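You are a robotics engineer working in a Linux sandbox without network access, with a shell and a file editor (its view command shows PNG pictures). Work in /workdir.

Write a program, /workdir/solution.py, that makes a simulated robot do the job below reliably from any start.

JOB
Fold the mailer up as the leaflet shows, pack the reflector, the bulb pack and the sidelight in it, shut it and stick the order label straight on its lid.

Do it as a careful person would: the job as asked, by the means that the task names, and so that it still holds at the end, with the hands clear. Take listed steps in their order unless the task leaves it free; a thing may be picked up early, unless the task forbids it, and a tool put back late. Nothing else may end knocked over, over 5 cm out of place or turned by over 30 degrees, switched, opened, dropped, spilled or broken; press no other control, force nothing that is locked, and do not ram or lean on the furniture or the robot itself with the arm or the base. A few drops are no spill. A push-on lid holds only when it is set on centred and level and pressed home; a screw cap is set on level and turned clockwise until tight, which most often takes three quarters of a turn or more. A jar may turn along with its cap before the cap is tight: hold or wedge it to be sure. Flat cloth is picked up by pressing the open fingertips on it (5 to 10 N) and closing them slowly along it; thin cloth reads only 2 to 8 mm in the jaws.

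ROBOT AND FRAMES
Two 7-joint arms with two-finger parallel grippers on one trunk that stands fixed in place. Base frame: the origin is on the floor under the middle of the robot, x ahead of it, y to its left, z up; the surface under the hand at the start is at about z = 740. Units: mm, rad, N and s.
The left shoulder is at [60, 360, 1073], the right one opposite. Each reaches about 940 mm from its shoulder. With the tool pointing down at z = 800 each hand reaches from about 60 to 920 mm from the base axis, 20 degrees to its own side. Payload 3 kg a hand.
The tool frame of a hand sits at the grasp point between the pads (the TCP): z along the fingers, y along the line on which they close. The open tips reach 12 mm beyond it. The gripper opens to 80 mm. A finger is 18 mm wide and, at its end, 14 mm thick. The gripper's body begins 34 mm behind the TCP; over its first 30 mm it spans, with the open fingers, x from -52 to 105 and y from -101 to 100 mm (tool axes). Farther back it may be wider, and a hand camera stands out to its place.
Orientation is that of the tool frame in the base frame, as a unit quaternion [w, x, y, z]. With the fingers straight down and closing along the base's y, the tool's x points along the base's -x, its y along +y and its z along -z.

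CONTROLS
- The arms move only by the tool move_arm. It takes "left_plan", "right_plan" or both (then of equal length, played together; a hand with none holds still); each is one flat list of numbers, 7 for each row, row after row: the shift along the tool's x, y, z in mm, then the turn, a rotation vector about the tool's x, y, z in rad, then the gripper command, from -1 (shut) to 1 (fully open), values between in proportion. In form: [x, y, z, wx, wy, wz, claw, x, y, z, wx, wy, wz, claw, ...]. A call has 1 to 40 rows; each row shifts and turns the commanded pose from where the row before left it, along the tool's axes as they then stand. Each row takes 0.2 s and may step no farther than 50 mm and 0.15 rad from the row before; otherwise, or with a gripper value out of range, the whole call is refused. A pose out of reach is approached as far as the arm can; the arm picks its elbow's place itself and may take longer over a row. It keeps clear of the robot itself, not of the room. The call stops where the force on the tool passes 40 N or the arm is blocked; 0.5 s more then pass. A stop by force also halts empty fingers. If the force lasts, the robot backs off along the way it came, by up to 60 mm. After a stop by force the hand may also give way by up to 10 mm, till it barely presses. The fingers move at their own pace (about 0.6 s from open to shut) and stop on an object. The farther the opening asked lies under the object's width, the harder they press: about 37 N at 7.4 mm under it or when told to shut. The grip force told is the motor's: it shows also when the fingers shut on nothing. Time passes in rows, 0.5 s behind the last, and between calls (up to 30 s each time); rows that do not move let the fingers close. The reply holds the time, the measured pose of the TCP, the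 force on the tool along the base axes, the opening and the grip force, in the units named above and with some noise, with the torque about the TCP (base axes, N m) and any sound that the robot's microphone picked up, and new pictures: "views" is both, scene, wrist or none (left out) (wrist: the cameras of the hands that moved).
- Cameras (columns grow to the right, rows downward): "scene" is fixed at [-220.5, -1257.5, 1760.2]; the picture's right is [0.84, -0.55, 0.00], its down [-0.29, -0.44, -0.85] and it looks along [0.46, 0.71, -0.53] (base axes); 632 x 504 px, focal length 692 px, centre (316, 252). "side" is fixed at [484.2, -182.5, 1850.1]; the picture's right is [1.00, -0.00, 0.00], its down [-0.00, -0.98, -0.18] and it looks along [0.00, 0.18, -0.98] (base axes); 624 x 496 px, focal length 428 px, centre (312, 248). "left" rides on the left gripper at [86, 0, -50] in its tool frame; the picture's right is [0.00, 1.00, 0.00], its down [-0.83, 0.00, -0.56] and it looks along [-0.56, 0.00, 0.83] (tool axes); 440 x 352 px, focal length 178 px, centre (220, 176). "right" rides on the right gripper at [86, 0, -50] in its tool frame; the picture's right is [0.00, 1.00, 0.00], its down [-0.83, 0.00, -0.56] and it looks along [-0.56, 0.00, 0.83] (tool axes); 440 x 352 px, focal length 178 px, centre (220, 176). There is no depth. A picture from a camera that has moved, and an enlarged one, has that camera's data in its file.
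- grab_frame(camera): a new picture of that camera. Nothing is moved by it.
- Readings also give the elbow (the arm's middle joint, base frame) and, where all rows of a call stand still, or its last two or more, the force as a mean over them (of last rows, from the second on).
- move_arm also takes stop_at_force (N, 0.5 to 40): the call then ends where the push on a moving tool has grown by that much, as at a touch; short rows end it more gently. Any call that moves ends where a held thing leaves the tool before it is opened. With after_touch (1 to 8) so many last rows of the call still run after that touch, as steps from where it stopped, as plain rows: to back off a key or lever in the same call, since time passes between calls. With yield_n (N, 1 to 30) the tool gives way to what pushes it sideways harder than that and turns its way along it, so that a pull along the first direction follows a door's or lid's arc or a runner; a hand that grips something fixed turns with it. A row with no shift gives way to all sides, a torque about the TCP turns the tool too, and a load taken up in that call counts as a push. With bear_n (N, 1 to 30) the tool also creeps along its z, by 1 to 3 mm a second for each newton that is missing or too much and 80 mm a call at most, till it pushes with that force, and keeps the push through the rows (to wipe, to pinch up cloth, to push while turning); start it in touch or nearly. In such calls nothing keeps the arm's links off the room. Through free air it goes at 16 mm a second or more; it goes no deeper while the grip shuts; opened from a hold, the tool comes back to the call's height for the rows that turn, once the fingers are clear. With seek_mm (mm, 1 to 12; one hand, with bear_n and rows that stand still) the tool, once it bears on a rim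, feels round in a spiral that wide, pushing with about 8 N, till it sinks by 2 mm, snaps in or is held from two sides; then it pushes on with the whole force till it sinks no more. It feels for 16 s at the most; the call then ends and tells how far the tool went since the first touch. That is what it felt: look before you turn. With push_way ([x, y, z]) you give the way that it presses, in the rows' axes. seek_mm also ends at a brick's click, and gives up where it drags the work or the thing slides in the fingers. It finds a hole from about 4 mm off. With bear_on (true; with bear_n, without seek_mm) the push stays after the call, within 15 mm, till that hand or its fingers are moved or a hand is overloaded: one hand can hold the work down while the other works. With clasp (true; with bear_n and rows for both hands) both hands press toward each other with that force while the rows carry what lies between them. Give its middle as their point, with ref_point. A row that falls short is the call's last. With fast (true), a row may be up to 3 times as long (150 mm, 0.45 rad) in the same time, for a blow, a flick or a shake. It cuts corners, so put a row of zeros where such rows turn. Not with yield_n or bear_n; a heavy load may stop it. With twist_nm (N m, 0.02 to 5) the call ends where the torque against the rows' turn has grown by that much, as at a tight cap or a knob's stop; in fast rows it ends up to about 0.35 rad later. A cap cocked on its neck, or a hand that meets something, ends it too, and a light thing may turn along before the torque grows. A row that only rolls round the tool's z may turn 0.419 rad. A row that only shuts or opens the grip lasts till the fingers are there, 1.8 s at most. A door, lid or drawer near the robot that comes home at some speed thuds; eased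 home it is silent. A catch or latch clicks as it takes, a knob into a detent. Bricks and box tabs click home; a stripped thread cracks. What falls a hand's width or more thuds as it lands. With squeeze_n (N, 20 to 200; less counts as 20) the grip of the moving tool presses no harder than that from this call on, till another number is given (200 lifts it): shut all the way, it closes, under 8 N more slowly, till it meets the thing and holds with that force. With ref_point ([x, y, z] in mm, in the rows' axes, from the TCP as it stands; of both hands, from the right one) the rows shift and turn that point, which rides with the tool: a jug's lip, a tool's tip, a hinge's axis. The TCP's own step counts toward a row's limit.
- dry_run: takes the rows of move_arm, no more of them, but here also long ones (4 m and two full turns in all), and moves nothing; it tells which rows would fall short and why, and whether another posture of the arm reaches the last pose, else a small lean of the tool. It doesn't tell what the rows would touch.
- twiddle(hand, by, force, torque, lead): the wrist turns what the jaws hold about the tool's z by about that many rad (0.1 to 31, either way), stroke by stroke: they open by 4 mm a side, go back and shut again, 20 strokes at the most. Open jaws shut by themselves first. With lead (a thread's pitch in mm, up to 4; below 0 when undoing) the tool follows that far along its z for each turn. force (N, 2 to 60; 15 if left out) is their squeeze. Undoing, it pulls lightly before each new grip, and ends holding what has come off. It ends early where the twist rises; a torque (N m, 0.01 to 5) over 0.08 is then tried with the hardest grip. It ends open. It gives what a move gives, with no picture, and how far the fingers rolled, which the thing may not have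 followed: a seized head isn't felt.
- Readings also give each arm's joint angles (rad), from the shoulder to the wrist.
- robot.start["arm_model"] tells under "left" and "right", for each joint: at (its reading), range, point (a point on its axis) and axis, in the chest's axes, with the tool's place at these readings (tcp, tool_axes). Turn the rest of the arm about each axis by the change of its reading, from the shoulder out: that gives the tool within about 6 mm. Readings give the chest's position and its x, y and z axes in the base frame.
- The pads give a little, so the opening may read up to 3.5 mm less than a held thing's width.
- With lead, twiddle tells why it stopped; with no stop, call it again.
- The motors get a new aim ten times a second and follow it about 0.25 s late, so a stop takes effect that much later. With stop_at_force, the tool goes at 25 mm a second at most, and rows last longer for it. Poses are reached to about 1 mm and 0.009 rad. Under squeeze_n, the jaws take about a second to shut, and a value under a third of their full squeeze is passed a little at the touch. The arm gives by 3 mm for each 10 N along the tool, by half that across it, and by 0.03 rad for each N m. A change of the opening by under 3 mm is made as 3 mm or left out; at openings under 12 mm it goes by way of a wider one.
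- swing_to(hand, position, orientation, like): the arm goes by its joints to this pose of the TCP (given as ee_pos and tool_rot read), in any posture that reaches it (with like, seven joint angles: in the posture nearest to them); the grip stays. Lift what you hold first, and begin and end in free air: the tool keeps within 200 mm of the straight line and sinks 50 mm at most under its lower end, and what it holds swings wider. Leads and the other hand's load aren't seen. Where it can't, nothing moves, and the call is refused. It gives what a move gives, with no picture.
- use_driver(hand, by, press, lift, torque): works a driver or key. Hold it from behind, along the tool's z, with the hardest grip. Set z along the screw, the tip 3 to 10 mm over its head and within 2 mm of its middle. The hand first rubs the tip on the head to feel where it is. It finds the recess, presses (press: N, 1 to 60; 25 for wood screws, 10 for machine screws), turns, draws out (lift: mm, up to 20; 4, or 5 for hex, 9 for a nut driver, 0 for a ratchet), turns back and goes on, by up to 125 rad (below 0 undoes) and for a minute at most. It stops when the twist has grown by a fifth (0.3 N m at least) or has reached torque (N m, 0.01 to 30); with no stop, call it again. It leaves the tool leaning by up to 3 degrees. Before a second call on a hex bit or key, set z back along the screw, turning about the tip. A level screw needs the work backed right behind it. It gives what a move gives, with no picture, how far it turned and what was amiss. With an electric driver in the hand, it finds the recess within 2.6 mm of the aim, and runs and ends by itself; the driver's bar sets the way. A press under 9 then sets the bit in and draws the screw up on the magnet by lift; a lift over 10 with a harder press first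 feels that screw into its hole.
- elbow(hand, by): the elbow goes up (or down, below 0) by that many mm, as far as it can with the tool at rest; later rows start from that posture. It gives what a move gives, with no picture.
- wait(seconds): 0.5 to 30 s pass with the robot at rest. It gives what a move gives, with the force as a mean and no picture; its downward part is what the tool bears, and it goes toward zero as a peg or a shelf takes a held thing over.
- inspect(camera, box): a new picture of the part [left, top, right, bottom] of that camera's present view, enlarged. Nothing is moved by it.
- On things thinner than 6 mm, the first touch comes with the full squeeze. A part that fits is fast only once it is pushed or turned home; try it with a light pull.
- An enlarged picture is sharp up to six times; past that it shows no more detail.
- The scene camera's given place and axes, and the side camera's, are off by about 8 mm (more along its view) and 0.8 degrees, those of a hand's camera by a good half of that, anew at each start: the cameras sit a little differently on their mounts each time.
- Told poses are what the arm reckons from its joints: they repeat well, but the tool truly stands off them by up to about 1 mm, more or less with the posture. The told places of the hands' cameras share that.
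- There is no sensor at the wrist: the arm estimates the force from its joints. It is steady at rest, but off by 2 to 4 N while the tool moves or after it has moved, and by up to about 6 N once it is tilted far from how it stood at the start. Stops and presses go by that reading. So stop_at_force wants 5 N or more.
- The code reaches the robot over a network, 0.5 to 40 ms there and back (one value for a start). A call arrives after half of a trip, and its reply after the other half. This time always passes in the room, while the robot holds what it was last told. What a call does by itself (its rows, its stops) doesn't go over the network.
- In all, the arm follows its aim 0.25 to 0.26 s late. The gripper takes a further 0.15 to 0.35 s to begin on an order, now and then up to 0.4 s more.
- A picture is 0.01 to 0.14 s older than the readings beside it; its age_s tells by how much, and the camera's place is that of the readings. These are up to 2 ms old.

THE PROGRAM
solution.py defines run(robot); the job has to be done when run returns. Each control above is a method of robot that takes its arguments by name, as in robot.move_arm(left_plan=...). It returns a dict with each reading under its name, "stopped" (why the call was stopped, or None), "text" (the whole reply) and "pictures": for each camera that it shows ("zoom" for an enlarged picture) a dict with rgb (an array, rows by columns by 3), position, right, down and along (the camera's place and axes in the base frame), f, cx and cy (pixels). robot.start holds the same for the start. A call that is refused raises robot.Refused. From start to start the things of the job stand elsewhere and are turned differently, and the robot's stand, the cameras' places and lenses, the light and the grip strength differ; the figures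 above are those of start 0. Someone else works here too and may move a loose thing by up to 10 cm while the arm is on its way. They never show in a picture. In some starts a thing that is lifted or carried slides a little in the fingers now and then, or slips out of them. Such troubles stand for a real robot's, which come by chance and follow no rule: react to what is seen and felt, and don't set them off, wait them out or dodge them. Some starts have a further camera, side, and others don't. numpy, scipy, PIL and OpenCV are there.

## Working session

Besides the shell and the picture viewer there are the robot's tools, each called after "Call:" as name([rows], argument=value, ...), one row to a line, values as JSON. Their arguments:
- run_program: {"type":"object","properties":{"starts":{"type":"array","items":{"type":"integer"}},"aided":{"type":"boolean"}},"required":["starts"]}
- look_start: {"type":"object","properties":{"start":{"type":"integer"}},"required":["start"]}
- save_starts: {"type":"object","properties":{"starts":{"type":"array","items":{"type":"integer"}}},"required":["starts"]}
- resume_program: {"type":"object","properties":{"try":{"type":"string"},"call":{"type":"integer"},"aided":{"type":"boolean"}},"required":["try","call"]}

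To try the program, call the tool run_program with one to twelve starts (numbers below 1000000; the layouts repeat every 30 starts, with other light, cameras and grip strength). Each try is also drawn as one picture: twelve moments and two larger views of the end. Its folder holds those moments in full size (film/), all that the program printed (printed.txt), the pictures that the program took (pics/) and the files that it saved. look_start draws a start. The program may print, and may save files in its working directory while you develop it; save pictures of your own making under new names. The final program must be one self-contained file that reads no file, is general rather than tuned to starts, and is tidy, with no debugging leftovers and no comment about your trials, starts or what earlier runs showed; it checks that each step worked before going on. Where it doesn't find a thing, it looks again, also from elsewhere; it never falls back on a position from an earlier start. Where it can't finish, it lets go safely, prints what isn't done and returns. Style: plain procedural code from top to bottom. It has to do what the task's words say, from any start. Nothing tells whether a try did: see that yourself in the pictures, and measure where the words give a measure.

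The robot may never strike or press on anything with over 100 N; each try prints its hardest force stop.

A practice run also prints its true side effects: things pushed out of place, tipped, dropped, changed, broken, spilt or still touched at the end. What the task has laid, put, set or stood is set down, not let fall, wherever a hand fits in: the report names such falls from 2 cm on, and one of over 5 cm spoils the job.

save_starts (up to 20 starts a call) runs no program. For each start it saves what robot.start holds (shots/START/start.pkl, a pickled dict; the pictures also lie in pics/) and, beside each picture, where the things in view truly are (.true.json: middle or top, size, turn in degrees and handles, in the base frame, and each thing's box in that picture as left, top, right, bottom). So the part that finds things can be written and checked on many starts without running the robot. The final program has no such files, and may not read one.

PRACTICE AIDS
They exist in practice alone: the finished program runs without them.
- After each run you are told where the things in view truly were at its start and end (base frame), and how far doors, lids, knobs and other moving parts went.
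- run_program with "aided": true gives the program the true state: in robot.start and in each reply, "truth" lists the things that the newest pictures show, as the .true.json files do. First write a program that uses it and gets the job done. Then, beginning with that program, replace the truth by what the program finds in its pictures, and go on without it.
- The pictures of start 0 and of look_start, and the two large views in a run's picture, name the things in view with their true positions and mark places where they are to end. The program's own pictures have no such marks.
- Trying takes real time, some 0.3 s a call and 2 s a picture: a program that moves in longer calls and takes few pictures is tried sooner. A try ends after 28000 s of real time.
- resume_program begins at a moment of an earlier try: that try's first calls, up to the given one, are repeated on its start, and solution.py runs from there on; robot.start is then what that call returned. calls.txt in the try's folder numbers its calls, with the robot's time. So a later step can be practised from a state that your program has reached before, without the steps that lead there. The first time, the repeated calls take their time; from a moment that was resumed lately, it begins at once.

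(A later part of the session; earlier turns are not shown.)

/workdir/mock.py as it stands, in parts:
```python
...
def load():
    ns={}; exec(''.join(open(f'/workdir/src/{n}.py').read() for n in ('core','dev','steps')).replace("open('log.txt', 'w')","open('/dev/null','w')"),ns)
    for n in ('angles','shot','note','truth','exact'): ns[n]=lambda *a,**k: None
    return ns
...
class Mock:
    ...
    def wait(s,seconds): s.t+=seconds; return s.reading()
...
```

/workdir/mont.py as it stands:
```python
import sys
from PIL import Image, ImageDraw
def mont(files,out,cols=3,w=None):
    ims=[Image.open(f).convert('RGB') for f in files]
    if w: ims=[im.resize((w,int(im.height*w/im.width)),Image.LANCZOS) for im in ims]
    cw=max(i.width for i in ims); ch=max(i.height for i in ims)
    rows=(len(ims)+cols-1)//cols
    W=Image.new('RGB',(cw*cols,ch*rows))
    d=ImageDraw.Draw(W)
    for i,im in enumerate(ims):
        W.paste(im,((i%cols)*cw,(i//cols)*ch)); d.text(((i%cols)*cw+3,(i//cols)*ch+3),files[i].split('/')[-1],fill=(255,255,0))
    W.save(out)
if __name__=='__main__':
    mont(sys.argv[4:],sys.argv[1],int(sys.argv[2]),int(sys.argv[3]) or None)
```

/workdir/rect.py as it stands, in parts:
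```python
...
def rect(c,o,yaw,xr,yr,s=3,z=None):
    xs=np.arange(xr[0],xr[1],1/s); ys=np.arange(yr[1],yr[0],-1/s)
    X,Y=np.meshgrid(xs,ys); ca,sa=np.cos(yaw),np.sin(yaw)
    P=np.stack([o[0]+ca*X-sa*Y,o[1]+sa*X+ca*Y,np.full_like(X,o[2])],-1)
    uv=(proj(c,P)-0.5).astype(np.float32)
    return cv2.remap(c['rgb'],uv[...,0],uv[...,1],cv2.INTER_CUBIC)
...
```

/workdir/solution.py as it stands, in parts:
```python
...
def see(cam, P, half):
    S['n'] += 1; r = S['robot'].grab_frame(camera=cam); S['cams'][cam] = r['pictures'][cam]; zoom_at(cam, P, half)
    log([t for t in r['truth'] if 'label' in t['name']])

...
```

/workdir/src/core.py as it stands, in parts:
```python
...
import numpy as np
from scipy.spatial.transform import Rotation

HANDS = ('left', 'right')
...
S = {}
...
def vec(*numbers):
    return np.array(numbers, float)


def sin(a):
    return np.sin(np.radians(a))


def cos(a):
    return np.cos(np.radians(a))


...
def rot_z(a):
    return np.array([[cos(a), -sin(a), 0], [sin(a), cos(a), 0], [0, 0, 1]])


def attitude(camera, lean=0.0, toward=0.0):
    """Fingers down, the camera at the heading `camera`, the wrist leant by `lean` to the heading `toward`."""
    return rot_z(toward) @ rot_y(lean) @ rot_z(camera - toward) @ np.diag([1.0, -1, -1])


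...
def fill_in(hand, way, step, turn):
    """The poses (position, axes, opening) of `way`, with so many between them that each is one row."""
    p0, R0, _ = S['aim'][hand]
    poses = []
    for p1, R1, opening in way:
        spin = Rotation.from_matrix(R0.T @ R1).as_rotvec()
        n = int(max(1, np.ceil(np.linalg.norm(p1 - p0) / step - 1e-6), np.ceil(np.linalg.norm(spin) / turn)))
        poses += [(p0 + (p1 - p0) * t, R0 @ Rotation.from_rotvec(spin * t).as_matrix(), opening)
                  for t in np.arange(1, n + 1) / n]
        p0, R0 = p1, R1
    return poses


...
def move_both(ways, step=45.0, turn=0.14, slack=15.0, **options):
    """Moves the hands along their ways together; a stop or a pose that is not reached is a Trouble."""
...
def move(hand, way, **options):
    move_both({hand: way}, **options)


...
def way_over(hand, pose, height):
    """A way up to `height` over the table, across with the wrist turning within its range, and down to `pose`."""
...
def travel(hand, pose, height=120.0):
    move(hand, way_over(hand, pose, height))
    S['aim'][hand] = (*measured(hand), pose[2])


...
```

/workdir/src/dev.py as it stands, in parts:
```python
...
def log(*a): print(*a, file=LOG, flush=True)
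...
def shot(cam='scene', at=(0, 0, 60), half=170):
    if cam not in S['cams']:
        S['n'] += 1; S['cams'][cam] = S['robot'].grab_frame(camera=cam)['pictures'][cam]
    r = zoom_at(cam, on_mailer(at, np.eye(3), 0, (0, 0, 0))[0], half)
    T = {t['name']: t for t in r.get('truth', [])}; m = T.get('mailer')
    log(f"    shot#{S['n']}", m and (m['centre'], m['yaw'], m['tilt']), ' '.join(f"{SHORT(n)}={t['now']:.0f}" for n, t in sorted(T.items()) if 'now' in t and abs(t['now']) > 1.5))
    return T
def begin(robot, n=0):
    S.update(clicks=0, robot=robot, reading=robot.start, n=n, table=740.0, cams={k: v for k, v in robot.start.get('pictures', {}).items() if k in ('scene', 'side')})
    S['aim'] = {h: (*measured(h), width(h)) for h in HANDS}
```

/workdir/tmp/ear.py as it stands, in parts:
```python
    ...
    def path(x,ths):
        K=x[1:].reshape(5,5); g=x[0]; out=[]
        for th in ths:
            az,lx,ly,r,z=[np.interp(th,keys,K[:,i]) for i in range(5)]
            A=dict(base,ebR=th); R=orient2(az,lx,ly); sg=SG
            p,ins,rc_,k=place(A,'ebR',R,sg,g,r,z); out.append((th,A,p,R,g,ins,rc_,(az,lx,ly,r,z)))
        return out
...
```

```bash
cd /workdir; cat > src/see.py <<'E'


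def mirrored(half):
    return np.array(half + [(-x, y) for x, y in half[::-1]], float)


BLANK = mirrored([(13, -114.5), (85, -114.5), (85, -112), (108, -110), (131, -96), (131, -52.5), (151, -52.5), (158, -48.5),
                  (218, -48.5), (218, 48.5), (158, 48.5), (151, 52.5), (131, 52.5), (131, 96), (108, 110), (85, 112), (77, 116),
                  (97, 120), (110, 131), (131, 159), (131, 187), (77, 205), (72, 214), (72, 250), (66, 264), (52, 270)])
MAP = np.stack(np.meshgrid(np.arange(100.0, 1150, 4), np.arange(-800.0, 700, 4), indexing='ij'), -1)
CLEAR_ROWS = 226


def placed(points, place):
    """Points (x, y) of a thing's own frame in the base frame, with the thing at `place` (x, y, yaw)."""
    return np.asarray(points, float) @ rot_z(place[2])[:2, :2].T + vec(*place[:2])


def lifted(points, z):
    """Points (x, y) at the height z over the table."""
    return np.concatenate([points, (S['table'] + z + 0 * points[..., 0])[..., None]], -1)


def take_view(hand, picture):
    """The picture with its colours in units of the table's grey."""
    rgb = picture['rgb'].astype(np.float32) + 1
    if hand not in S['grey']:
        part = rgb[:CLEAR_ROWS]
        S['grey'][hand] = np.median(part[(np.abs(np.log(part[..., 0] / part[..., 2])) < 0.27) & (part[..., 1] > 60)], 0)
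    axes = np.array([picture['right'], picture['down'], picture['along']]).T
    return dict(picture, hand=hand, rgb=rgb / S['grey'][hand], axes=axes, position=vec(*picture['position']))


def snapshot(hand):
    S['n'] += 1  # DEV
    return take_view(hand, S['robot'].grab_frame(camera=hand)['pictures'][hand])


def camera_of(view):
    """The camera's place and axes, corrected for the way that it sits on its mount."""
    mount = S['mount'][view['hand']]
    return view['position'] + view['axes'] @ mount[:3], view['axes'] @ Rotation.from_rotvec(np.radians(mount[3:])).as_matrix()


def project(view, points):
    position, axes = camera_of(view)
    q = (points - position) @ axes
    return vec(view['cx'], view['cy']) + view['f'] * q[..., :2] / np.maximum(q[..., 2:], 1)


def sample(image, uv):
    """The picture's values at `uv`; NaN outside of it, and where the fingers may be."""
    uv = (np.clip(uv, -9, 9999) - 0.5).astype(np.float32)
    return cv2.remap(image[:CLEAR_ROWS], uv[..., 0], uv[..., 1], cv2.INTER_LINEAR, borderValue=[np.nan] * 3)


def from_above(view, z=0.0, grid=MAP):
    return sample(view['rgb'], project(view, lifted(grid, z)))


def tints(rgb):
    return np.log(rgb[..., 0] / rgb[..., 1]), np.log(rgb[..., 1] / rgb[..., 2])


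def is_card(rgb):
    red, yellow = tints(rgb)
    return (red > 0.1) & (red < 0.42) & (yellow > 0.14) & (yellow < 0.6)


def match(votes, outline, yaws, rim=3):
    """The place (x, y, yaw) where `outline` best covers the map's votes (1 for, -1 against), and how well."""
    half = int(np.abs(np.linalg.norm(outline, axis=1)).max() / 4) + rim + 1
    padded = cv2.copyMakeBorder(votes.astype(np.float32), *[half] * 4, cv2.BORDER_CONSTANT, value=0)
    best = (-1.0, None)
    for yaw in yaws:
        inside = np.zeros((2 * half + 1,) * 2, np.float32)
        cv2.fillPoly(inside, [np.int32(16 * (placed(outline, (0, 0, yaw))[:, ::-1] / 4 + half))], 1, shift=4)
        pattern = 2 * inside - cv2.dilate(inside, cv2.getStructuringElement(cv2.MORPH_ELLIPSE, (2 * rim + 1,) * 2))
        scores = cv2.matchTemplate(padded, pattern, cv2.TM_CCORR) / np.abs(pattern).sum()
        if scores.max() > best[0]:
            best = (scores.max(), vec(*MAP[np.unravel_index(scores.argmax(), scores.shape)], yaw))
    return best[::-1]


def votes_of(views, test, z):
    """For each cell of the map, from -1 to 1: do the views that show it show the thing there?"""
    maps = [from_above(view, z) for view in views]
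    seen = sum(np.isfinite(rgb[..., 0]) for rgb in maps)
    return (2.0 * sum(test(rgb) for rgb in maps) - seen) / np.maximum(seen, 1)


def edges_of(outline, spacing=4.0, margin=2.0):
    """Rows (x, y, nx, ny): points on an outline that runs counterclockwise, with the way out."""
    rows = []
    for a, b in zip(outline, np.roll(outline, -1, 0)):
        length = np.linalg.norm(b - a)
        way = (b - a) / length
        rows += [(*(a + way * t), way[1], -way[0]) for t in np.linspace(margin, length - margin, int(length / spacing))]
    return np.array(rows)


def find_edges(view, score, edges, place, heights, reach):
    """Where the picture `score` falls off at the edges of a prism: rows (x, y, z, u, v, nu, nv)."""
    points, out = placed(edges[:, :2], place), placed(edges[:, 2:], (0, 0, place[2]))
    z = np.where(((camera_of(view)[0][:2] - points) * out).sum(1) > 0, *heights)
    uv = project(view, lifted(points, z))
    normal = project(view, lifted(points + out[:, ::-1] * (-1, 1), z)) - uv
    normal = normal[:, ::-1] * (-1, 1) / (np.linalg.norm(normal, axis=1, keepdims=True) + 1e-9)
    steps = np.arange(-reach - 4, reach + 4.1, 0.5)
    profiles = sample(score, uv[:, None] + steps[:, None] * normal[:, None])
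    windows = np.lib.stride_tricks.sliding_window_view(profiles, 17, 1)
    falls = np.nan_to_num((windows[..., 4:8].mean(2) - windows[..., 9:13].mean(2)) * (windows[..., 13:].mean(2) < 0.4))
    best = falls.argmax(1)
    window = windows[np.arange(len(best)), best]
    inner, outer = window[:, 1:4].mean(1), window[:, 13:16].mean(1)
    good = (inner - outer > 0.35) & (falls.max(1) > 0.2) & np.isfinite(window).all(1)
    shift = steps[best + 4] - 0.25 + 0.5 * (window[:, 4:13] - outer[:, None]).sum(1) / np.maximum(inner - outer, 0.1)
    return np.c_[edges[:, :2], z, uv + shift[:, None] * normal, normal][good]


def misses(view, found, place):
    """How far, in pixels, the edges of a thing at `place` lie from those that were found."""
    return ((project(view, lifted(placed(found[:, :2], place), found[:, 2])) - found[:, 3:5]) * found[:, 5:]).sum(1)


def warmth(view):
    return (view['rgb'][..., 0] - view['rgb'][..., 2]) / 0.48


def find_blank(views):
    return match(votes_of(views, is_card, 3), BLANK, range(-180, 180, 4), 8)


def aim_camera(hand, point, camera, height, ahead, lean=0.0):
    """Takes the hand's camera to `height`, `ahead` short of `point`, and returns its view."""
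    R = attitude(camera, lean, camera + 180)
    position = vec(point[0] + ahead * cos(camera), point[1] + ahead * sin(camera), S['table'] + height)
    pose = (position - R @ vec(86, 0, -50), R, 80)
    move(hand, way_over(hand, pose, height - 60) + [pose])
    return snapshot(hand)
E
cat > mk.sh <<'E'
cd /workdir/src; cat core.py see.py dev.py steps.py main.py > ../solution.py; python3 -m py_compile ../solution.py
E
sed -i "s/S.update(clicks=0, robot=robot,/S.update(grey={}, mount={h: np.zeros(6) for h in HANDS}, clicks=0, robot=robot,/" src/dev.py
cat > src/main.py <<'E'


def run(robot):
    begin(robot); S['quiet'] = 1
    high = {'left': (vec(560, 300, 1100), attitude(90), 80), 'right': (vec(560, -430, 1100), attitude(270), 80)}
    move_both({h: way_over(h, p, 300) + [p] for h, p in high.items()})
    views = [snapshot(h) for h in HANDS]
    place, q = find_blank(views); log(place, q); print(place, q)
    c = placed((0, 41.5), place)
    for hand in HANDS:
        for k, camera in enumerate((100, 180, 250) if hand == 'left' else (260, 180, 110)):
            aim_camera(hand, c, camera, 340, 150)
            if k == 1:
                robot.wait(seconds=1); snapshot(hand)
        aim_camera(hand, c, 180, 250, 230, -10)
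        travel(hand, high[hand], 300)
E
sh mk.sh; cat > tmp/off.py <<'E'
import sys; sys.path.insert(0,'/workdir')
import numpy as np, pickle, rect, glob, cv2, json
np.set_printoptions(precision=2,suppress=True,linewidth=200); np.seterr(all='ignore')
exec(''.join(open(f'/workdir/src/{n}.py').read() for n in ('core','see')))
L=pickle.load(open('/workdir/tmp/lay.pkl','rb'))
def fresh(): S.update(grey={},mount={h:np.zeros(6) for h in HANDS},table=740.0,n=0)
def loadv(f): return take_view('left' if 'left' in f else 'right',rect.load(f))
E
cat > tmp/t6.py <<'E'
exec(open('/workdir/tmp/off.py').read())
import time
for n in range(0,20,2):
    fresh(); V=[loadv(f'shots/{n}/pics/000_{h}.png') for h in HANDS]; t=time.time()
    print(n,*find_blank(V),L[n]['mailer']['centre'],L[n]['mailer']['yaw'],round(time.time()-t,1))
E
python3 tmp/t6.py
```

```text
0 [ 676. -100.   60.] 0.9310926 [680.0, -102.0, 741.0] 58.0 0.2
2 [536. -48. 164.] 0.72788846 [535.0, -46.0, 741.0] 162.0 0.2
4 [ 472.   44. -112.] 0.80762786 [472.0, 40.0, 741.0] -111.0 0.2
6 [ 424.  -80. -104.] 0.8433652 [423.0, -80.0, 741.0] -105.0 0.2
8 [ 468. -148.  -52.] 0.63476783 [462.0, -143.0, 741.0] -53.0 0.2
10 [496. -80. 116.] 0.6215151 [499.0, -79.0, 741.0] 115.0 0.2
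12 [504.  12. 124.] 0.61008453 [507.0, 13.0, 741.0] 124.0 0.2
14 [ 424. -136.   12.] 0.61018443 [422.0, -136.0, 741.0] 14.0 0.2
16 [ 404. -112.  -96.] 0.5893829 [399.0, -116.0, 741.0] -97.0 0.2
18 [ 428. -204. -112.] 0.87888044 [429.0, -202.0, 741.0] -112.0 0.2
```

```bash
cd /workdir; sed -i "s/enumerate((100, 180, 250) if hand == 'left' else (260, 180, 110))/enumerate((10, 95, 180) if hand == 'left' else (350, 265, 180))/; s/vec(560, -430, 1100)/vec(560, -480, 1100)/" src/main.py; sh mk.sh
```

```text
(no output)
```

Call:
run_program(starts=[0,3,5,9,14,17])

```text
start 0: the program ran to its end; ended at 39 s after 25 calls; force stops 0; side effects: none; picture: runs/048_start0/film.png
truly, at the start (base frame, mm): mailer middle [680.0, -102.0, 741.0], turned 58.0 degrees; reflector middle [828.0, 241.0, 748.0], turned -78.0 degrees; mailer inside top [676.0, -99.0, 743.0], turned 58.0 degrees; bulb pack middle [605.0, 161.0, 748.0], turned 3.0 degrees; sidelight middle [576.0, 297.0, 748.0], turned 163.0 degrees; order label middle [521.0, -353.0, 816.0], turned -121.0 degrees; mailer right lid wing middle [593.0, 70.0, 741.0], turned to 0.0 degrees (shut 90.0, open 0.0); mailer right back ear middle [667.0, 33.0, 741.0], turned to 0.0 degrees (shut 90.0, open 0.0); mailer right inner wall middle [779.0, 59.0, 741.0], turned to -0.0 degrees (shut 90.0, open 0.0); label feeder middle [567.0, -380.0, 777.0], turned -121.0 degrees; mailer left back ear middle [554.0, -150.0, 741.0], turned to 0.0 degrees (shut 90.0, open 0.0); mailer left inner wall middle [580.0, -262.0, 741.0], turned to -0.0 degrees (shut 90.0, open 0.0); mailer right wall top middle [761.0, 30.0, 741.0], turned to -0.0 degrees (shut 90.0, open 0.0); mailer left wall top middle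 [598.0, -233.0, 741.0], turned to -0.0 degrees (shut 90.0, open 0.0); mailer left lid wing middle [487.0, -100.0, 741.0], turned to 0.0 degrees (shut 90.0, open 0.0); mailer tuck flap middle [474.0, 26.0, 741.0], turned to -0.0 degrees (shut 90.0, open 0.0)
truly, at the end (base frame, mm): mailer middle [680.0, -102.0, 741.0], turned 58.0 degrees; reflector middle [828.0, 241.0, 748.0], turned -78.0 degrees; mailer inside top [676.0, -99.0, 743.0], turned 58.0 degrees; bulb pack middle [605.0, 161.0, 748.0], turned 3.0 degrees; sidelight middle [576.0, 297.0, 748.0], turned 163.0 degrees; order label middle [521.0, -353.0, 816.0], turned -121.0 degrees; label feeder middle [567.0, -380.0, 777.0], turned -121.0 degrees; mailer left inner wall middle [580.0, -262.0, 741.0], turned to -0.0 degrees (shut 90.0, open 0.0); mailer right lid wing middle [593.0, 70.0, 741.0], turned to 0.0 degrees (shut 90.0, open 0.0); mailer left wall top middle [598.0, -233.0, 741.0], turned to -0.0 degrees (shut 90.0, open 0.0)
truly, parts that move: mailer right lid wing turns from 90 (shut) to 0 (open) degrees: 0 at the start, 0 to 0 on the way, 0 at the end; mailer right back ear turns from 90 (shut) to 0 (open) degrees: 0 at the start, 0 to 0 on the way, 0 at the end; mailer right inner wall turns from 90 (shut) to 0 (open) degrees: -0 at the start, -0 to -0 on the way, -0 at the end; mailer left back ear turns from 90 (shut) to 0 (open) degrees: 0 at the start, 0 to 0 on the way, 0 at the end; mailer left inner wall turns from 90 (shut) to 0 (open) degrees: -0 at the start, -0 to -0 on the way, -0 at the end; mailer right wall top turns from 90 (shut) to 0 (open) degrees: -0 at the start, -0 to -0 on the way, -0 at the end; mailer left wall top turns from 90 (shut) to 0 (open) degrees: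 -0 at the start, -0 to -0 on the way, -0 at the end; mailer left lid wing turns from 90 (shut) to 0 (open) degrees: 0 at the start, 0 to 0 on the way, 0 at the end
[ 680. -100.   60.] 0.92613524

start 3: the program crashed; ended at 8 s after 4 calls; force stops 0; side effects: none; picture: runs/048_start3/film.png
truly, at the start (base frame, mm): mailer middle [531.0, -278.0, 741.0], turned -17.0 degrees; reflector middle [530.0, 100.0, 748.0], turned -9.0 degrees; mailer inside top [532.0, -274.0, 743.0], turned -17.0 degrees; bulb pack middle [480.0, 286.0, 748.0], turned -55.0 degrees; sidelight middle [605.0, 215.0, 748.0], turned -40.0 degrees; order label middle [497.0, -510.0, 816.0], turned -90.0 degrees; mailer front wall middle [506.0, -357.0, 741.0], turned to 0.0 degrees (shut 90.0, open 0.0); mailer right front ear middle [609.0, -388.0, 741.0], turned to -0.0 degrees (shut 90.0, open 0.0); label feeder middle [551.0, -510.0, 777.0], turned -90.0 degrees; mailer right outer wall middle [646.0, -314.0, 741.0], turned to -0.0 degrees (shut 90.0, open 0.0); mailer left front ear middle [404.0, -324.0, 741.0], turned to -0.0 degrees (shut 90.0, open 0.0); mailer right wall top middle [679.0, -324.0, 741.0], turned to -0.0 degrees (shut 90.0, open 0.0); mailer back wall middle [556.0, -199.0, 741.0], turned to -0.0 degrees (shut 90.0, open 0.0); mailer left outer wall middle [416.0, -242.0, 741.0], turned to -0.0 degrees (shut 90.0, open 0.0); mailer right back ear middle [658.0, -232.0, 741.0], turned to 0.0 degrees (shut 90.0, open 0.0); mailer right inner wall middle [711.0, -334.0, 741.0], turned to -0.0 degrees (shut 90.0, open 0.0)
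truly, at the end (base frame, mm): mailer middle [531.0, -278.0, 741.0], turned -17.0 degrees; reflector middle [530.0, 100.0, 748.0], turned -9.0 degrees; mailer inside top [532.0, -274.0, 743.0], turned -17.0 degrees; bulb pack middle [480.0, 286.0, 748.0], turned -55.0 degrees; sidelight middle [605.0, 215.0, 748.0], turned -40.0 degrees; order label middle [497.0, -510.0, 816.0], turned -90.0 degrees; mailer back wall middle [556.0, -199.0, 741.0], turned to -0.0 degrees (shut 90.0, open 0.0); mailer right back ear middle [658.0, -232.0, 741.0], turned to 0.0 degrees (shut 90.0, open 0.0); mailer right lid wing middle [676.0, -151.0, 741.0], turned to 0.0 degrees (shut 90.0, open 0.0); mailer lid middle [580.0, -121.0, 741.0], turned to -0.0 degrees (shut 90.0, open 0.0); mailer right outer wall middle [646.0, -314.0, 741.0], turned to -0.0 degrees (shut 90.0, open 0.0); mailer right wall top middle [679.0, -324.0, 741.0], turned to -0.0 degrees (shut 90.0, open 0.0); label feeder middle [551.0, -510.0, 777.0], turned -90.0 degrees; mailer tuck flap middle [603.0, -47.0, 741.0], turned to -0.0 degrees (shut 90.0, open 0.0); mailer left back ear middle [453.0, -168.0, 741.0], turned to 0.0 degrees (shut 90.0, open 0.0); mailer right inner wall middle [711.0, -334.0, 741.0], turned to -0.0 degrees (shut 90.0, open 0.0)
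truly, parts that move: mailer front wall turns from 90 (shut) to 0 (open) degrees: 0 at the start, 0 to 0 on the way, 0 at the end; mailer right front ear turns from 90 (shut) to 0 (open) degrees: -0 at the start, -0 to -0 on the way, -0 at the end; mailer right outer wall turns from 90 (shut) to 0 (open) degrees: -0 at the start, -0 to -0 on the way, -0 at the end; mailer left front ear turns from 90 (shut) to 0 (open) degrees: -0 at the start, -0 to -0 on the way, -0 at the end; mailer right wall top turns from 90 (shut) to 0 (open) degrees: -0 at the start, -0 to -0 on the way, -0 at the end; mailer back wall turns from 90 (shut) to 0 (open) degrees: -0 at the start, -0 to -0 on the way, -0 at the end; mailer left outer wall turns from 90 (shut) to 0 (open) degrees: -0 at the start, -0 to -0 on the way, -0 at the end; mailer right back ear turns from 90 (shut) to 0 (open) degrees: 0 at the start, 0 to 0 on the way, 0 at the end
[ 536. -280.  -16.] 0.9340465
Traceback (most recent call last):
  File "solution.py", line 726, in run
    aim_camera(hand, c, camera, 340, 150)
    ~~~~~~~~~~^^^^^^^^^^^^^^^^^^^^^^^^^^^
  File "solution.py", line 318, in aim_camera
    move(hand, way_over(hand, pose, height - 60) + [pose])
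    ~~~~^^^^^^^^^^^^^^^^^^^^^^^^^^^^^^^^^^^^^^^^^^^^^^^^^^
  File "solution.py", line 125, in move
    move_both({hand: way}, **options)
    ~~~~~~~~~^^^^^^^^^^^^^^^^^^^^^^^^
  File "solution.py", line 120, in move_both
    raise Trouble('the arm was stopped: ' + (stop or 'a pose is out of reach'))
<run_path>.Trouble: the arm was stopped: a pose is out of reach

start 5: the program ran to its end; ended at 40 s after 25 calls; force stops 0; side effects: none; picture: runs/048_start5/film.png
truly, at the start (base frame, mm): mailer middle [736.0, -32.0, 741.0], turned 77.0 degrees; reflector middle [559.0, 216.0, 748.0], turned -66.0 degrees; mailer inside top [732.0, -31.0, 743.0], turned 77.0 degrees; bulb pack middle [654.0, 229.0, 748.0], turned -29.0 degrees; sidelight middle [648.0, 339.0, 748.0], turned -18.0 degrees; order label middle [519.0, -300.0, 816.0], turned -99.0 degrees; label feeder middle [573.0, -308.0, 777.0], turned -99.0 degrees; mailer left back ear middle [632.0, -119.0, 741.0], turned to 0.0 degrees (shut 90.0, open 0.0); mailer left lid wing middle [553.0, -93.0, 741.0], turned to 0.0 degrees (shut 90.0, open 0.0); mailer left inner wall middle [694.0, -216.0, 741.0], turned to -0.0 degrees (shut 90.0, open 0.0); mailer left wall top middle [701.0, -183.0, 741.0], turned to -0.0 degrees (shut 90.0, open 0.0); mailer left outer wall middle [709.0, -149.0, 741.0], turned to -0.0 degrees (shut 90.0, open 0.0); mailer lid middle [576.0, 5.0, 741.0], turned to -0.0 degrees (shut 90.0, open 0.0); mailer back wall middle [655.0, -13.0, 741.0], turned to -0.0 degrees (shut 90.0, open 0.0); mailer left front ear middle [791.0, -155.0, 741.0], turned to -0.0 degrees (shut 90.0, open 0.0); mailer tuck flap middle [500.0, 22.0, 741.0], turned to -0.0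 degrees (shut 90.0, open 0.0)
truly, at the end (base frame, mm): mailer middle [736.0, -32.0, 741.0], turned 77.0 degrees; reflector middle [559.0, 216.0, 748.0], turned -66.0 degrees; mailer inside top [732.0, -31.0, 743.0], turned 77.0 degrees; bulb pack middle [654.0, 229.0, 748.0], turned -29.0 degrees; sidelight middle [648.0, 339.0, 748.0], turned -18.0 degrees; order label middle [519.0, -300.0, 816.0], turned -99.0 degrees; label feeder middle [573.0, -308.0, 777.0], turned -99.0 degrees; mailer right lid wing middle [598.0, 102.0, 741.0], turned to 0.0 degrees (shut 90.0, open 0.0); mailer right back ear middle [680.0, 91.0, 741.0], turned to 0.0 degrees (shut 90.0, open 0.0)
truly, parts that move: mailer left back ear turns from 90 (shut) to 0 (open) degrees: 0 at the start, 0 to 0 on the way, 0 at the end; mailer left lid wing turns from 90 (shut) to 0 (open) degrees: 0 at the start, 0 to 0 on the way, 0 at the end; mailer left inner wall turns from 90 (shut) to 0 (open) degrees: -0 at the start, -0 to -0 on the way, -0 at the end; mailer left wall top turns from 90 (shut) to 0 (open) degrees: -0 at the start, -0 to -0 on the way, -0 at the end; mailer left outer wall turns from 90 (shut) to 0 (open) degrees: -0 at the start, -0 to -0 on the way, -0 at the end; mailer lid turns from 90 (shut) to 0 (open) degrees: -0 at the start, -0 to -0 on the way, -0 at the end; mailer back wall turns from 90 (shut) to 0 (open) degrees: -0 at the start, -0 to -0 on the way, -0 at the end; mailer left front ear turns from 90 (shut) to 0 (open) degrees: -0 at the start, -0 to -0 on the way, -0 at the end
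[740. -28.  76.] 0.89907354

start 9: the program ran to its end; ended at 39 s after 25 calls; force stops 0; side effects: none; picture: runs/048_start9/film.png
truly, at the start (base frame, mm): mailer middle [402.0, -63.0, 741.0], turned -112.0 degrees; reflector middle [281.0, 283.0, 748.0], turned -68.0 degrees; mailer inside top [406.0, -64.0, 743.0], turned -112.0 degrees; bulb pack middle [515.0, 328.0, 748.0], turned -128.0 degrees; sidelight middle [400.0, 285.0, 748.0], turned 153.0 degrees; order label middle [424.0, -430.0, 816.0], turned -84.0 degrees; mailer lid middle [554.0, -126.0, 741.0], turned to -0.0 degrees (shut 90.0, open 0.0); mailer back wall middle [479.0, -95.0, 741.0], turned to -0.0 degrees (shut 90.0, open 0.0); mailer right lid wing middle [516.0, -218.0, 741.0], turned to 0.0 degrees (shut 90.0, open 0.0); mailer right back ear middle [436.0, -193.0, 741.0], turned to 0.0 degrees (shut 90.0, open 0.0); mailer tuck flap middle [626.0, -155.0, 741.0], turned to -0.0 degrees (shut 90.0, open 0.0); mailer left lid wing middle [592.0, -33.0, 741.0], turned to 0.0 degrees (shut 90.0, open 0.0); mailer left back ear middle [518.0, 5.0, 741.0], turned to 0.0 degrees (shut 90.0, open 0.0); mailer right outer wall middle [356.0, -174.0, 741.0], turned to -0.0 degrees (shut 90.0, open 0.0); mailer right wall top middle [343.0, -206.0, 741.0], turned to -0.0 degrees (shut 90.0, open 0.0); mailer left inner wall middle [474.0, 112.0, 741.0], turned to -0.0 degrees (shut 90.0, open 0.0)
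truly, at the end (base frame, mm): mailer middle [402.0, -63.0, 741.0], turned -112.0 degrees; reflector middle [281.0, 283.0, 748.0], turned -68.0 degrees; mailer inside top [406.0, -64.0, 743.0], turned -112.0 degrees; bulb pack middle [515.0, 328.0, 748.0], turned -128.0 degrees; sidelight middle [400.0, 285.0, 748.0], turned 153.0 degrees; order label middle [424.0, -430.0, 816.0], turned -84.0 degrees; label feeder middle [478.0, -425.0, 777.0], turned -84.0 degrees; mailer left inner wall middle [474.0, 112.0, 741.0], turned to -0.0 degrees (shut 90.0, open 0.0); mailer left wall top middle [461.0, 80.0, 741.0], turned to -0.0 degrees (shut 90.0, open 0.0); mailer right lid wing middle [516.0, -218.0, 741.0], turned to 0.0 degrees (shut 90.0, open 0.0)
truly, parts that move: mailer lid turns from 90 (shut) to 0 (open) degrees: -0 at the start, -0 to -0 on the way, -0 at the end; mailer back wall turns from 90 (shut) to 0 (open) degrees: -0 at the start, -0 to -0 on the way, -0 at the end; mailer right lid wing turns from 90 (shut) to 0 (open) degrees: 0 at the start, 0 to 0 on the way, 0 at the end; mailer right back ear turns from 90 (shut) to 0 (open) degrees: 0 at the start, 0 to 0 on the way, 0 at the end; mailer tuck flap turns from 90 (shut) to 0 (open) degrees: -0 at the start, -0 to -0 on the way, -0 at the end; mailer left lid wing turns from 90 (shut) to 0 (open) degrees: 0 at the start, 0 to 0 on the way, 0 at the end; mailer left back ear turns from 90 (shut) to 0 (open) degrees: 0 at the start, 0 to 0 on the way, 0 at the end; mailer right outer wall turns from 90 (shut) to 0 (open) degrees: -0 at the start, -0 to -0 on the way, -0 at the end
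[ 400.  -72. -112.] 0.9312111

start 14: the program ran to its end; ended at 40 s after 25 calls; force stops 0; side effects: none; picture: runs/048_start14/film.png
truly, at the start (base frame, mm): mailer middle [422.0, -136.0, 741.0], turned 14.0 degrees; reflector middle [491.0, 263.0, 748.0], turned -117.0 degrees; mailer inside top [421.0, -132.0, 743.0], turned 14.0 degrees; bulb pack middle [568.0, 80.0, 748.0], turned 176.0 degrees; sidelight middle [398.0, 197.0, 748.0], turned -158.0 degrees; order label middle [354.0, -568.0, 816.0], turned -75.0 degrees; mailer front wall middle [441.0, -216.0, 741.0], turned to 0.0 degrees (shut 90.0, open 0.0); mailer left front ear middle [337.0, -241.0, 741.0], turned to -0.0 degrees (shut 90.0, open 0.0); mailer right front ear middle [545.0, -190.0, 741.0], turned to -0.0 degrees (shut 90.0, open 0.0); mailer left outer wall middle [305.0, -165.0, 741.0], turned to -0.0 degrees (shut 90.0, open 0.0); label feeder middle [406.0, -554.0, 777.0], turned -75.0 degrees; mailer left wall top middle [271.0, -173.0, 741.0], turned to -0.0 degrees (shut 90.0, open 0.0); mailer right outer wall middle [538.0, -108.0, 741.0], turned to -0.0 degrees (shut 90.0, open 0.0); mailer left inner wall middle [238.0, -181.0, 741.0], turned to -0.0 degrees (shut 90.0, open 0.0); mailer right wall top middle [572.0, -99.0, 741.0], turned to -0.0 degrees (shut 90.0, open 0.0); mailer back wall middle [402.0, -55.0, 741.0], turned to -0.0 degrees (shut 90.0, open 0.0)
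truly, at the end (base frame, mm): mailer middle [422.0, -136.0, 741.0], turned 14.0 degrees; reflector middle [491.0, 263.0, 748.0], turned -117.0 degrees; mailer inside top [421.0, -132.0, 743.0], turned 14.0 degrees; bulb pack middle [568.0, 80.0, 748.0], turned 176.0 degrees; sidelight middle [398.0, 197.0, 748.0], turned -158.0 degrees; order label middle [354.0, -568.0, 816.0], turned -75.0 degrees; label feeder middle [406.0, -554.0, 777.0], turned -75.0 degrees; mailer right lid wing middle [480.0, 47.0, 741.0], turned to 0.0 degrees (shut 90.0, open 0.0)
truly, parts that move: mailer front wall turns from 90 (shut) to 0 (open) degrees: 0 at the start, 0 to 0 on the way, 0 at the end; mailer left front ear turns from 90 (shut) to 0 (open) degrees: -0 at the start, -0 to -0 on the way, -0 at the end; mailer right front ear turns from 90 (shut) to 0 (open) degrees: -0 at the start, -0 to -0 on the way, -0 at the end; mailer left outer wall turns from 90 (shut) to 0 (open) degrees: -0 at the start, -0 to -0 on the way, -0 at the end; mailer left wall top turns from 90 (shut) to 0 (open) degrees: -0 at the start, -0 to -0 on the way, -0 at the end; mailer right outer wall turns from 90 (shut) to 0 (open) degrees: -0 at the start, -0 to -0 on the way, -0 at the end; mailer left inner wall turns from 90 (shut) to 0 (open) degrees: -0 at the start, -0 to -0 on the way, -0 at the end; mailer right wall top turns from 90 (shut) to 0 (open) degrees: -0 at the start, -0 to -0 on the way, -0 at the end
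[ 412. -140.   12.] 0.9166992

start 17: the program ran to its end; ended at 40 s after 25 calls; force stops 0; side effects: none; picture: runs/048_start17/film.png
truly, at the start (base frame, mm): mailer middle [355.0, 33.0, 741.0], turned -78.0 degrees; reflector middle [494.0, 385.0, 748.0], turned -25.0 degrees; mailer inside top [359.0, 34.0, 743.0], turned -78.0 degrees; bulb pack middle [648.0, 320.0, 748.0], turned 54.0 degrees; sidelight middle [544.0, 220.0, 748.0], turned -54.0 degrees; order label middle [474.0, -350.0, 816.0], turned -71.0 degrees; leaflet middle [832.0, 0.0, 873.0], turned -103.0 degrees; mailer right lid wing middle [537.0, -31.0, 741.0], turned to 0.0 degrees (shut 90.0, open 0.0); label feeder middle [525.0, -332.0, 777.0], turned -71.0 degrees; mailer right back ear middle [457.0, -55.0, 741.0], turned to 0.0 degrees (shut 90.0, open 0.0); mailer tuck flap middle [592.0, 83.0, 741.0], turned to -0.0 degrees (shut 90.0, open 0.0); mailer left lid wing middle [495.0, 165.0, 741.0], turned to 0.0 degrees (shut 90.0, open 0.0); mailer lid middle [516.0, 67.0, 741.0], turned to -0.0 degrees (shut 90.0, open 0.0); mailer left back ear middle [412.0, 155.0, 741.0], turned to 0.0 degrees (shut 90.0, open 0.0); mailer right inner wall middle [394.0, -152.0, 741.0], turned to -0.0 degrees (shut 90.0, open 0.0); mailer left inner wall middle [315.0, 217.0, 741.0], turned to -0.0 degrees (shut 90.0, open 0.0)
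truly, at the end (base frame, mm): mailer middle [355.0, 33.0, 741.0], turned -78.0 degrees; reflector middle [494.0, 385.0, 748.0], turned -25.0 degrees; mailer inside top [359.0, 34.0, 743.0], turned -78.0 degrees; bulb pack middle [648.0, 320.0, 748.0], turned 54.0 degrees; sidelight middle [544.0, 220.0, 748.0], turned -54.0 degrees; order label middle [474.0, -350.0, 816.0], turned -71.0 degrees; label feeder middle [525.0, -332.0, 777.0], turned -71.0 degrees; mailer left lid wing middle [495.0, 165.0, 741.0], turned to 0.0 degrees (shut 90.0, open 0.0); mailer left back ear middle [412.0, 155.0, 741.0], turned to 0.0 degrees (shut 90.0, open 0.0); mailer tuck flap middle [592.0, 83.0, 741.0], turned to -0.0 degrees (shut 90.0, open 0.0); mailer lid middle [516.0, 67.0, 741.0], turned to -0.0 degrees (shut 90.0, open 0.0); mailer left inner wall middle [315.0, 217.0, 741.0], turned to -0.0 degrees (shut 90.0, open 0.0); mailer left wall top middle [323.0, 184.0, 741.0], turned to -0.0 degrees (shut 90.0, open 0.0)
truly, parts that move: mailer right lid wing turns from 90 (shut) to 0 (open) degrees: 0 at the start, 0 to 0 on the way, 0 at the end; mailer right back ear turns from 90 (shut) to 0 (open) degrees: 0 at the start, 0 to 0 on the way, 0 at the end; mailer tuck flap turns from 90 (shut) to 0 (open) degrees: -0 at the start, -0 to -0 on the way, -0 at the end; mailer left lid wing turns from 90 (shut) to 0 (open) degrees: 0 at the start, 0 to 0 on the way, 0 at the end; mailer lid turns from 90 (shut) to 0 (open) degrees: -0 at the start, -0 to -0 on the way, -0 at the end; mailer left back ear turns from 90 (shut) to 0 (open) degrees: 0 at the start, 0 to 0 on the way, 0 at the end; mailer right inner wall turns from 90 (shut) to 0 (open) degrees: -0 at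 the start, -0 to -0 on the way, -0 at the end; mailer left inner wall turns from 90 (shut) to 0 (open) degrees: -0 at the start, -0 to -0 on the way, -0 at the end
[364.  36. -80.] 0.8937303
```

```bash
cd /workdir; ls runs/048_start14/pics/*.png | tr '\n' ' '; python3 mont.py tmp/m.png 4 440 $(ls runs/048_start14/pics/*.png | grep -v 000_)
```

```text
runs/048_start14/pics/000_left.png runs/048_start14/pics/000_right.png runs/048_start14/pics/000_scene.png runs/048_start14/pics/000_side.png runs/048_start14/pics/002_left.png runs/048_start14/pics/003_right.png runs/048_start14/pics/006_left.png runs/048_start14/pics/008_left.png runs/048_start14/pics/011_left.png runs/048_start14/pics/013_left.png runs/048_start14/pics/016_left.png runs/048_start14/pics/020_right.png runs/048_start14/pics/022_right.png runs/048_start14/pics/025_right.png runs/048_start14/pics/027_right.png runs/048_start14/pics/030_right.png 
```

View /workdir/tmp/m.png

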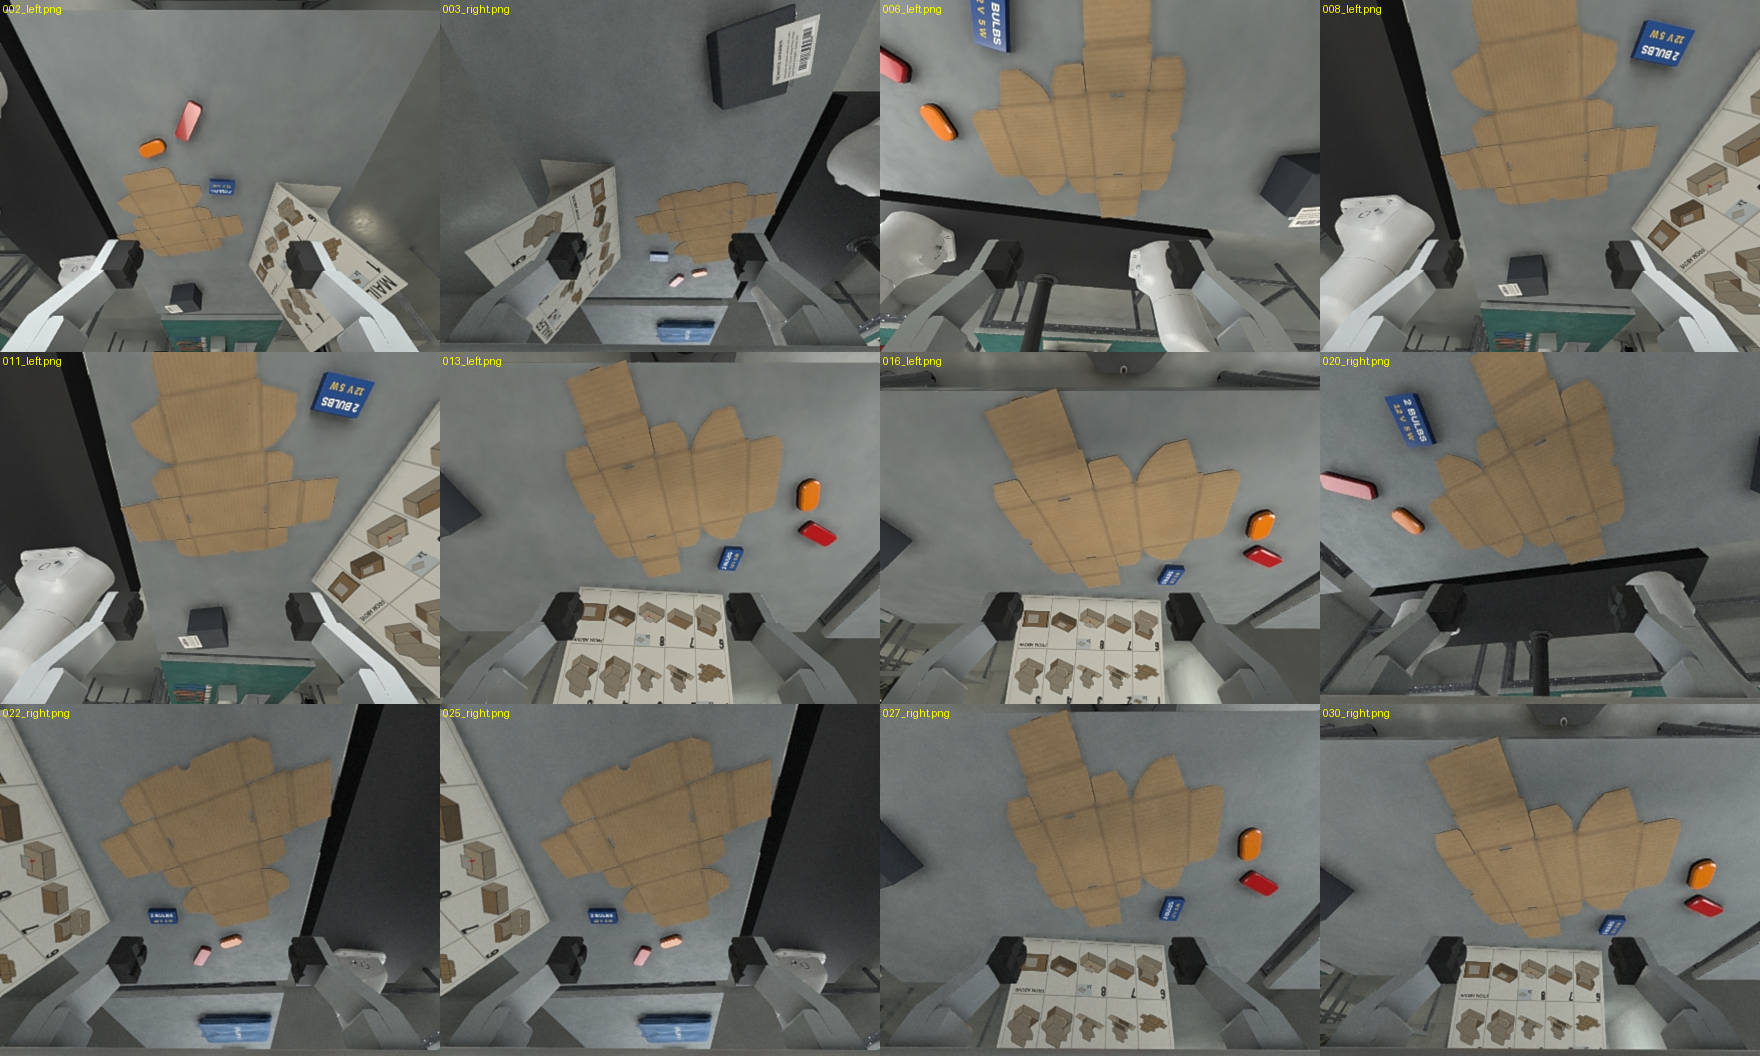

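```bash
cd /workdir; sed -i 's/^from scipy.spatial.transform import Rotation/from scipy.optimize import least_squares\nfrom scipy.spatial.transform import Rotation/' src/core.py
cat >> src/see.py <<'E'


def calibrate(views, place):
    """Fits the place of the flat blank and the mounts of both cameras to the views."""
    def residuals(x):
        S['mount'] = {'left': x[3:9], 'right': x[9:]}
        pixels = np.concatenate([misses(view, edges, x[:3]) for view, edges in zip(views, found)])
        return np.r_[pixels / np.sqrt(1 + np.abs(pixels) / 0.3), 0.3 * x[3:] / np.tile([4, 4, 4, 0.4, 0.4, 0.4], 2)]

    x = np.r_[place, S['mount']['left'], S['mount']['right']]
    for reach in (10, 4, 2):
        found = [find_edges(view, warmth(view), edges_of(BLANK), x[:3], (1, 3), reach) for view in views]
        x = least_squares(residuals, x, x_scale='jac', max_nfev=12).x
        residuals(x)
    return x[:3]
E
cat > tmp/t7.py <<'E'
exec(open('/workdir/tmp/off.py').read())
import time
ims=[]
for n in (0,5,9,14,17):
    fresh(); fs=[f for f in sorted(glob.glob(f'runs/048_start{n}/pics/*.png')) if '/000_' not in f]; V=[loadv(f) for f in fs]; t=time.time()
    p,q=find_blank(V[:2]); p=calibrate(V,p)
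    E=[find_edges(v,warmth(v),edges_of(BLANK),p,(1,3),3) for v in V]
    print(n,p,L[n]['mailer']['centre'],L[n]['mailer']['yaw'],S['mount']['left'],S['mount']['right'],round(time.time()-t,1))
    print('   ',[len(e) for e in E],np.array([np.median(np.abs(misses(v,e,p))) for v,e in zip(V,E)]))
    if n in (14,17):
        G=np.stack(np.meshgrid(np.arange(-10,240,1/3),np.arange(290,-130,-1/3)),-1)
        im=np.nanmean([from_above(v,3,placed(G*(s,1),p)) for v in V[2:] for s in (1,-1)],0); im=np.uint8(np.clip(np.nan_to_num(im)*130,0,255))[...,::-1].copy()
        cv2.polylines(im,[np.int32(16*((BLANK-(-10,290))*(3,-3)))],True,(0,0,255),1,cv2.LINE_AA,shift=4); ims.append(im)
cv2.imwrite('tmp/m.png',np.hstack(ims))
E
python3 tmp/t7.py 2>&1 | grep -v Warn
```

```text
0 [ 678.73 -101.48   58.21] [680.0, -102.0, 741.0] 58.0 [ 4.1  -1.87  3.7  -0.25 -0.3   0.2 ] [ 1.09  0.31  2.08 -0.09 -0.03  0.19] 0.7
    [205, 146, 386, 394, 394, 379, 380, 387, 366, 366, 377, 382] [0.16 0.19 0.35 0.31 0.32 0.43 0.37 0.34 0.3  0.28 0.33 0.33]
5 [735.44 -31.55  77.2 ] [736.0, -32.0, 741.0] 77.0 [ 2.52 -0.46 -0.11  0.03 -0.64 -0.08] [ 3.44 -3.55  7.11  0.68 -0.12 -0.48] 0.7
    [235, 114, 385, 393, 390, 357, 379, 355, 363, 363, 356, 369] [0.28 0.15 0.49 0.38 0.38 0.45 0.36 0.41 0.3  0.32 0.37 0.49]
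9 [ 402.72  -63.51 -112.34] [402.0, -63.0, 741.0] -112.0 [ 2.8  -2.75  7.01  0.5  -0.21  0.17] [ 0.76  1.37 -9.2  -0.03 -1.05  0.11] 0.7
    [178, 192, 381, 363, 364, 381, 315, 359, 392, 390, 382, 342] [0.21 0.3  0.45 0.27 0.29 0.39 0.36 0.34 0.3  0.28 0.34 0.36]
14 [ 421.09 -135.43   13.68] [422.0, -136.0, 741.0] 14.0 [ 2.86 -4.08  4.85  0.02  0.   -0.19] [ 2.36  0.35  3.57  0.15 -0.37 -0.14] 0.7
    [189, 184, 360, 352, 352, 380, 341, 360, 385, 386, 390, 348] [0.16 0.31 0.33 0.34 0.34 0.3  0.33 0.3  0.32 0.29 0.32 0.27]
17 [356.24  33.04 -77.93] [355.0, 33.0, 741.0] -78.0 [-2.89 -0.37 -8.08 -0.06 -0.2   0.06] [ 0.92 -6.88  0.05 -0.29  0.4   0.23] 0.7
    [303, 78, 364, 392, 393, 387, 342, 382, 363, 362, 384, 334] [0.2  0.14 0.48 0.36 0.36 0.23 0.34 0.31 0.3  0.3  0.28 0.32]
```

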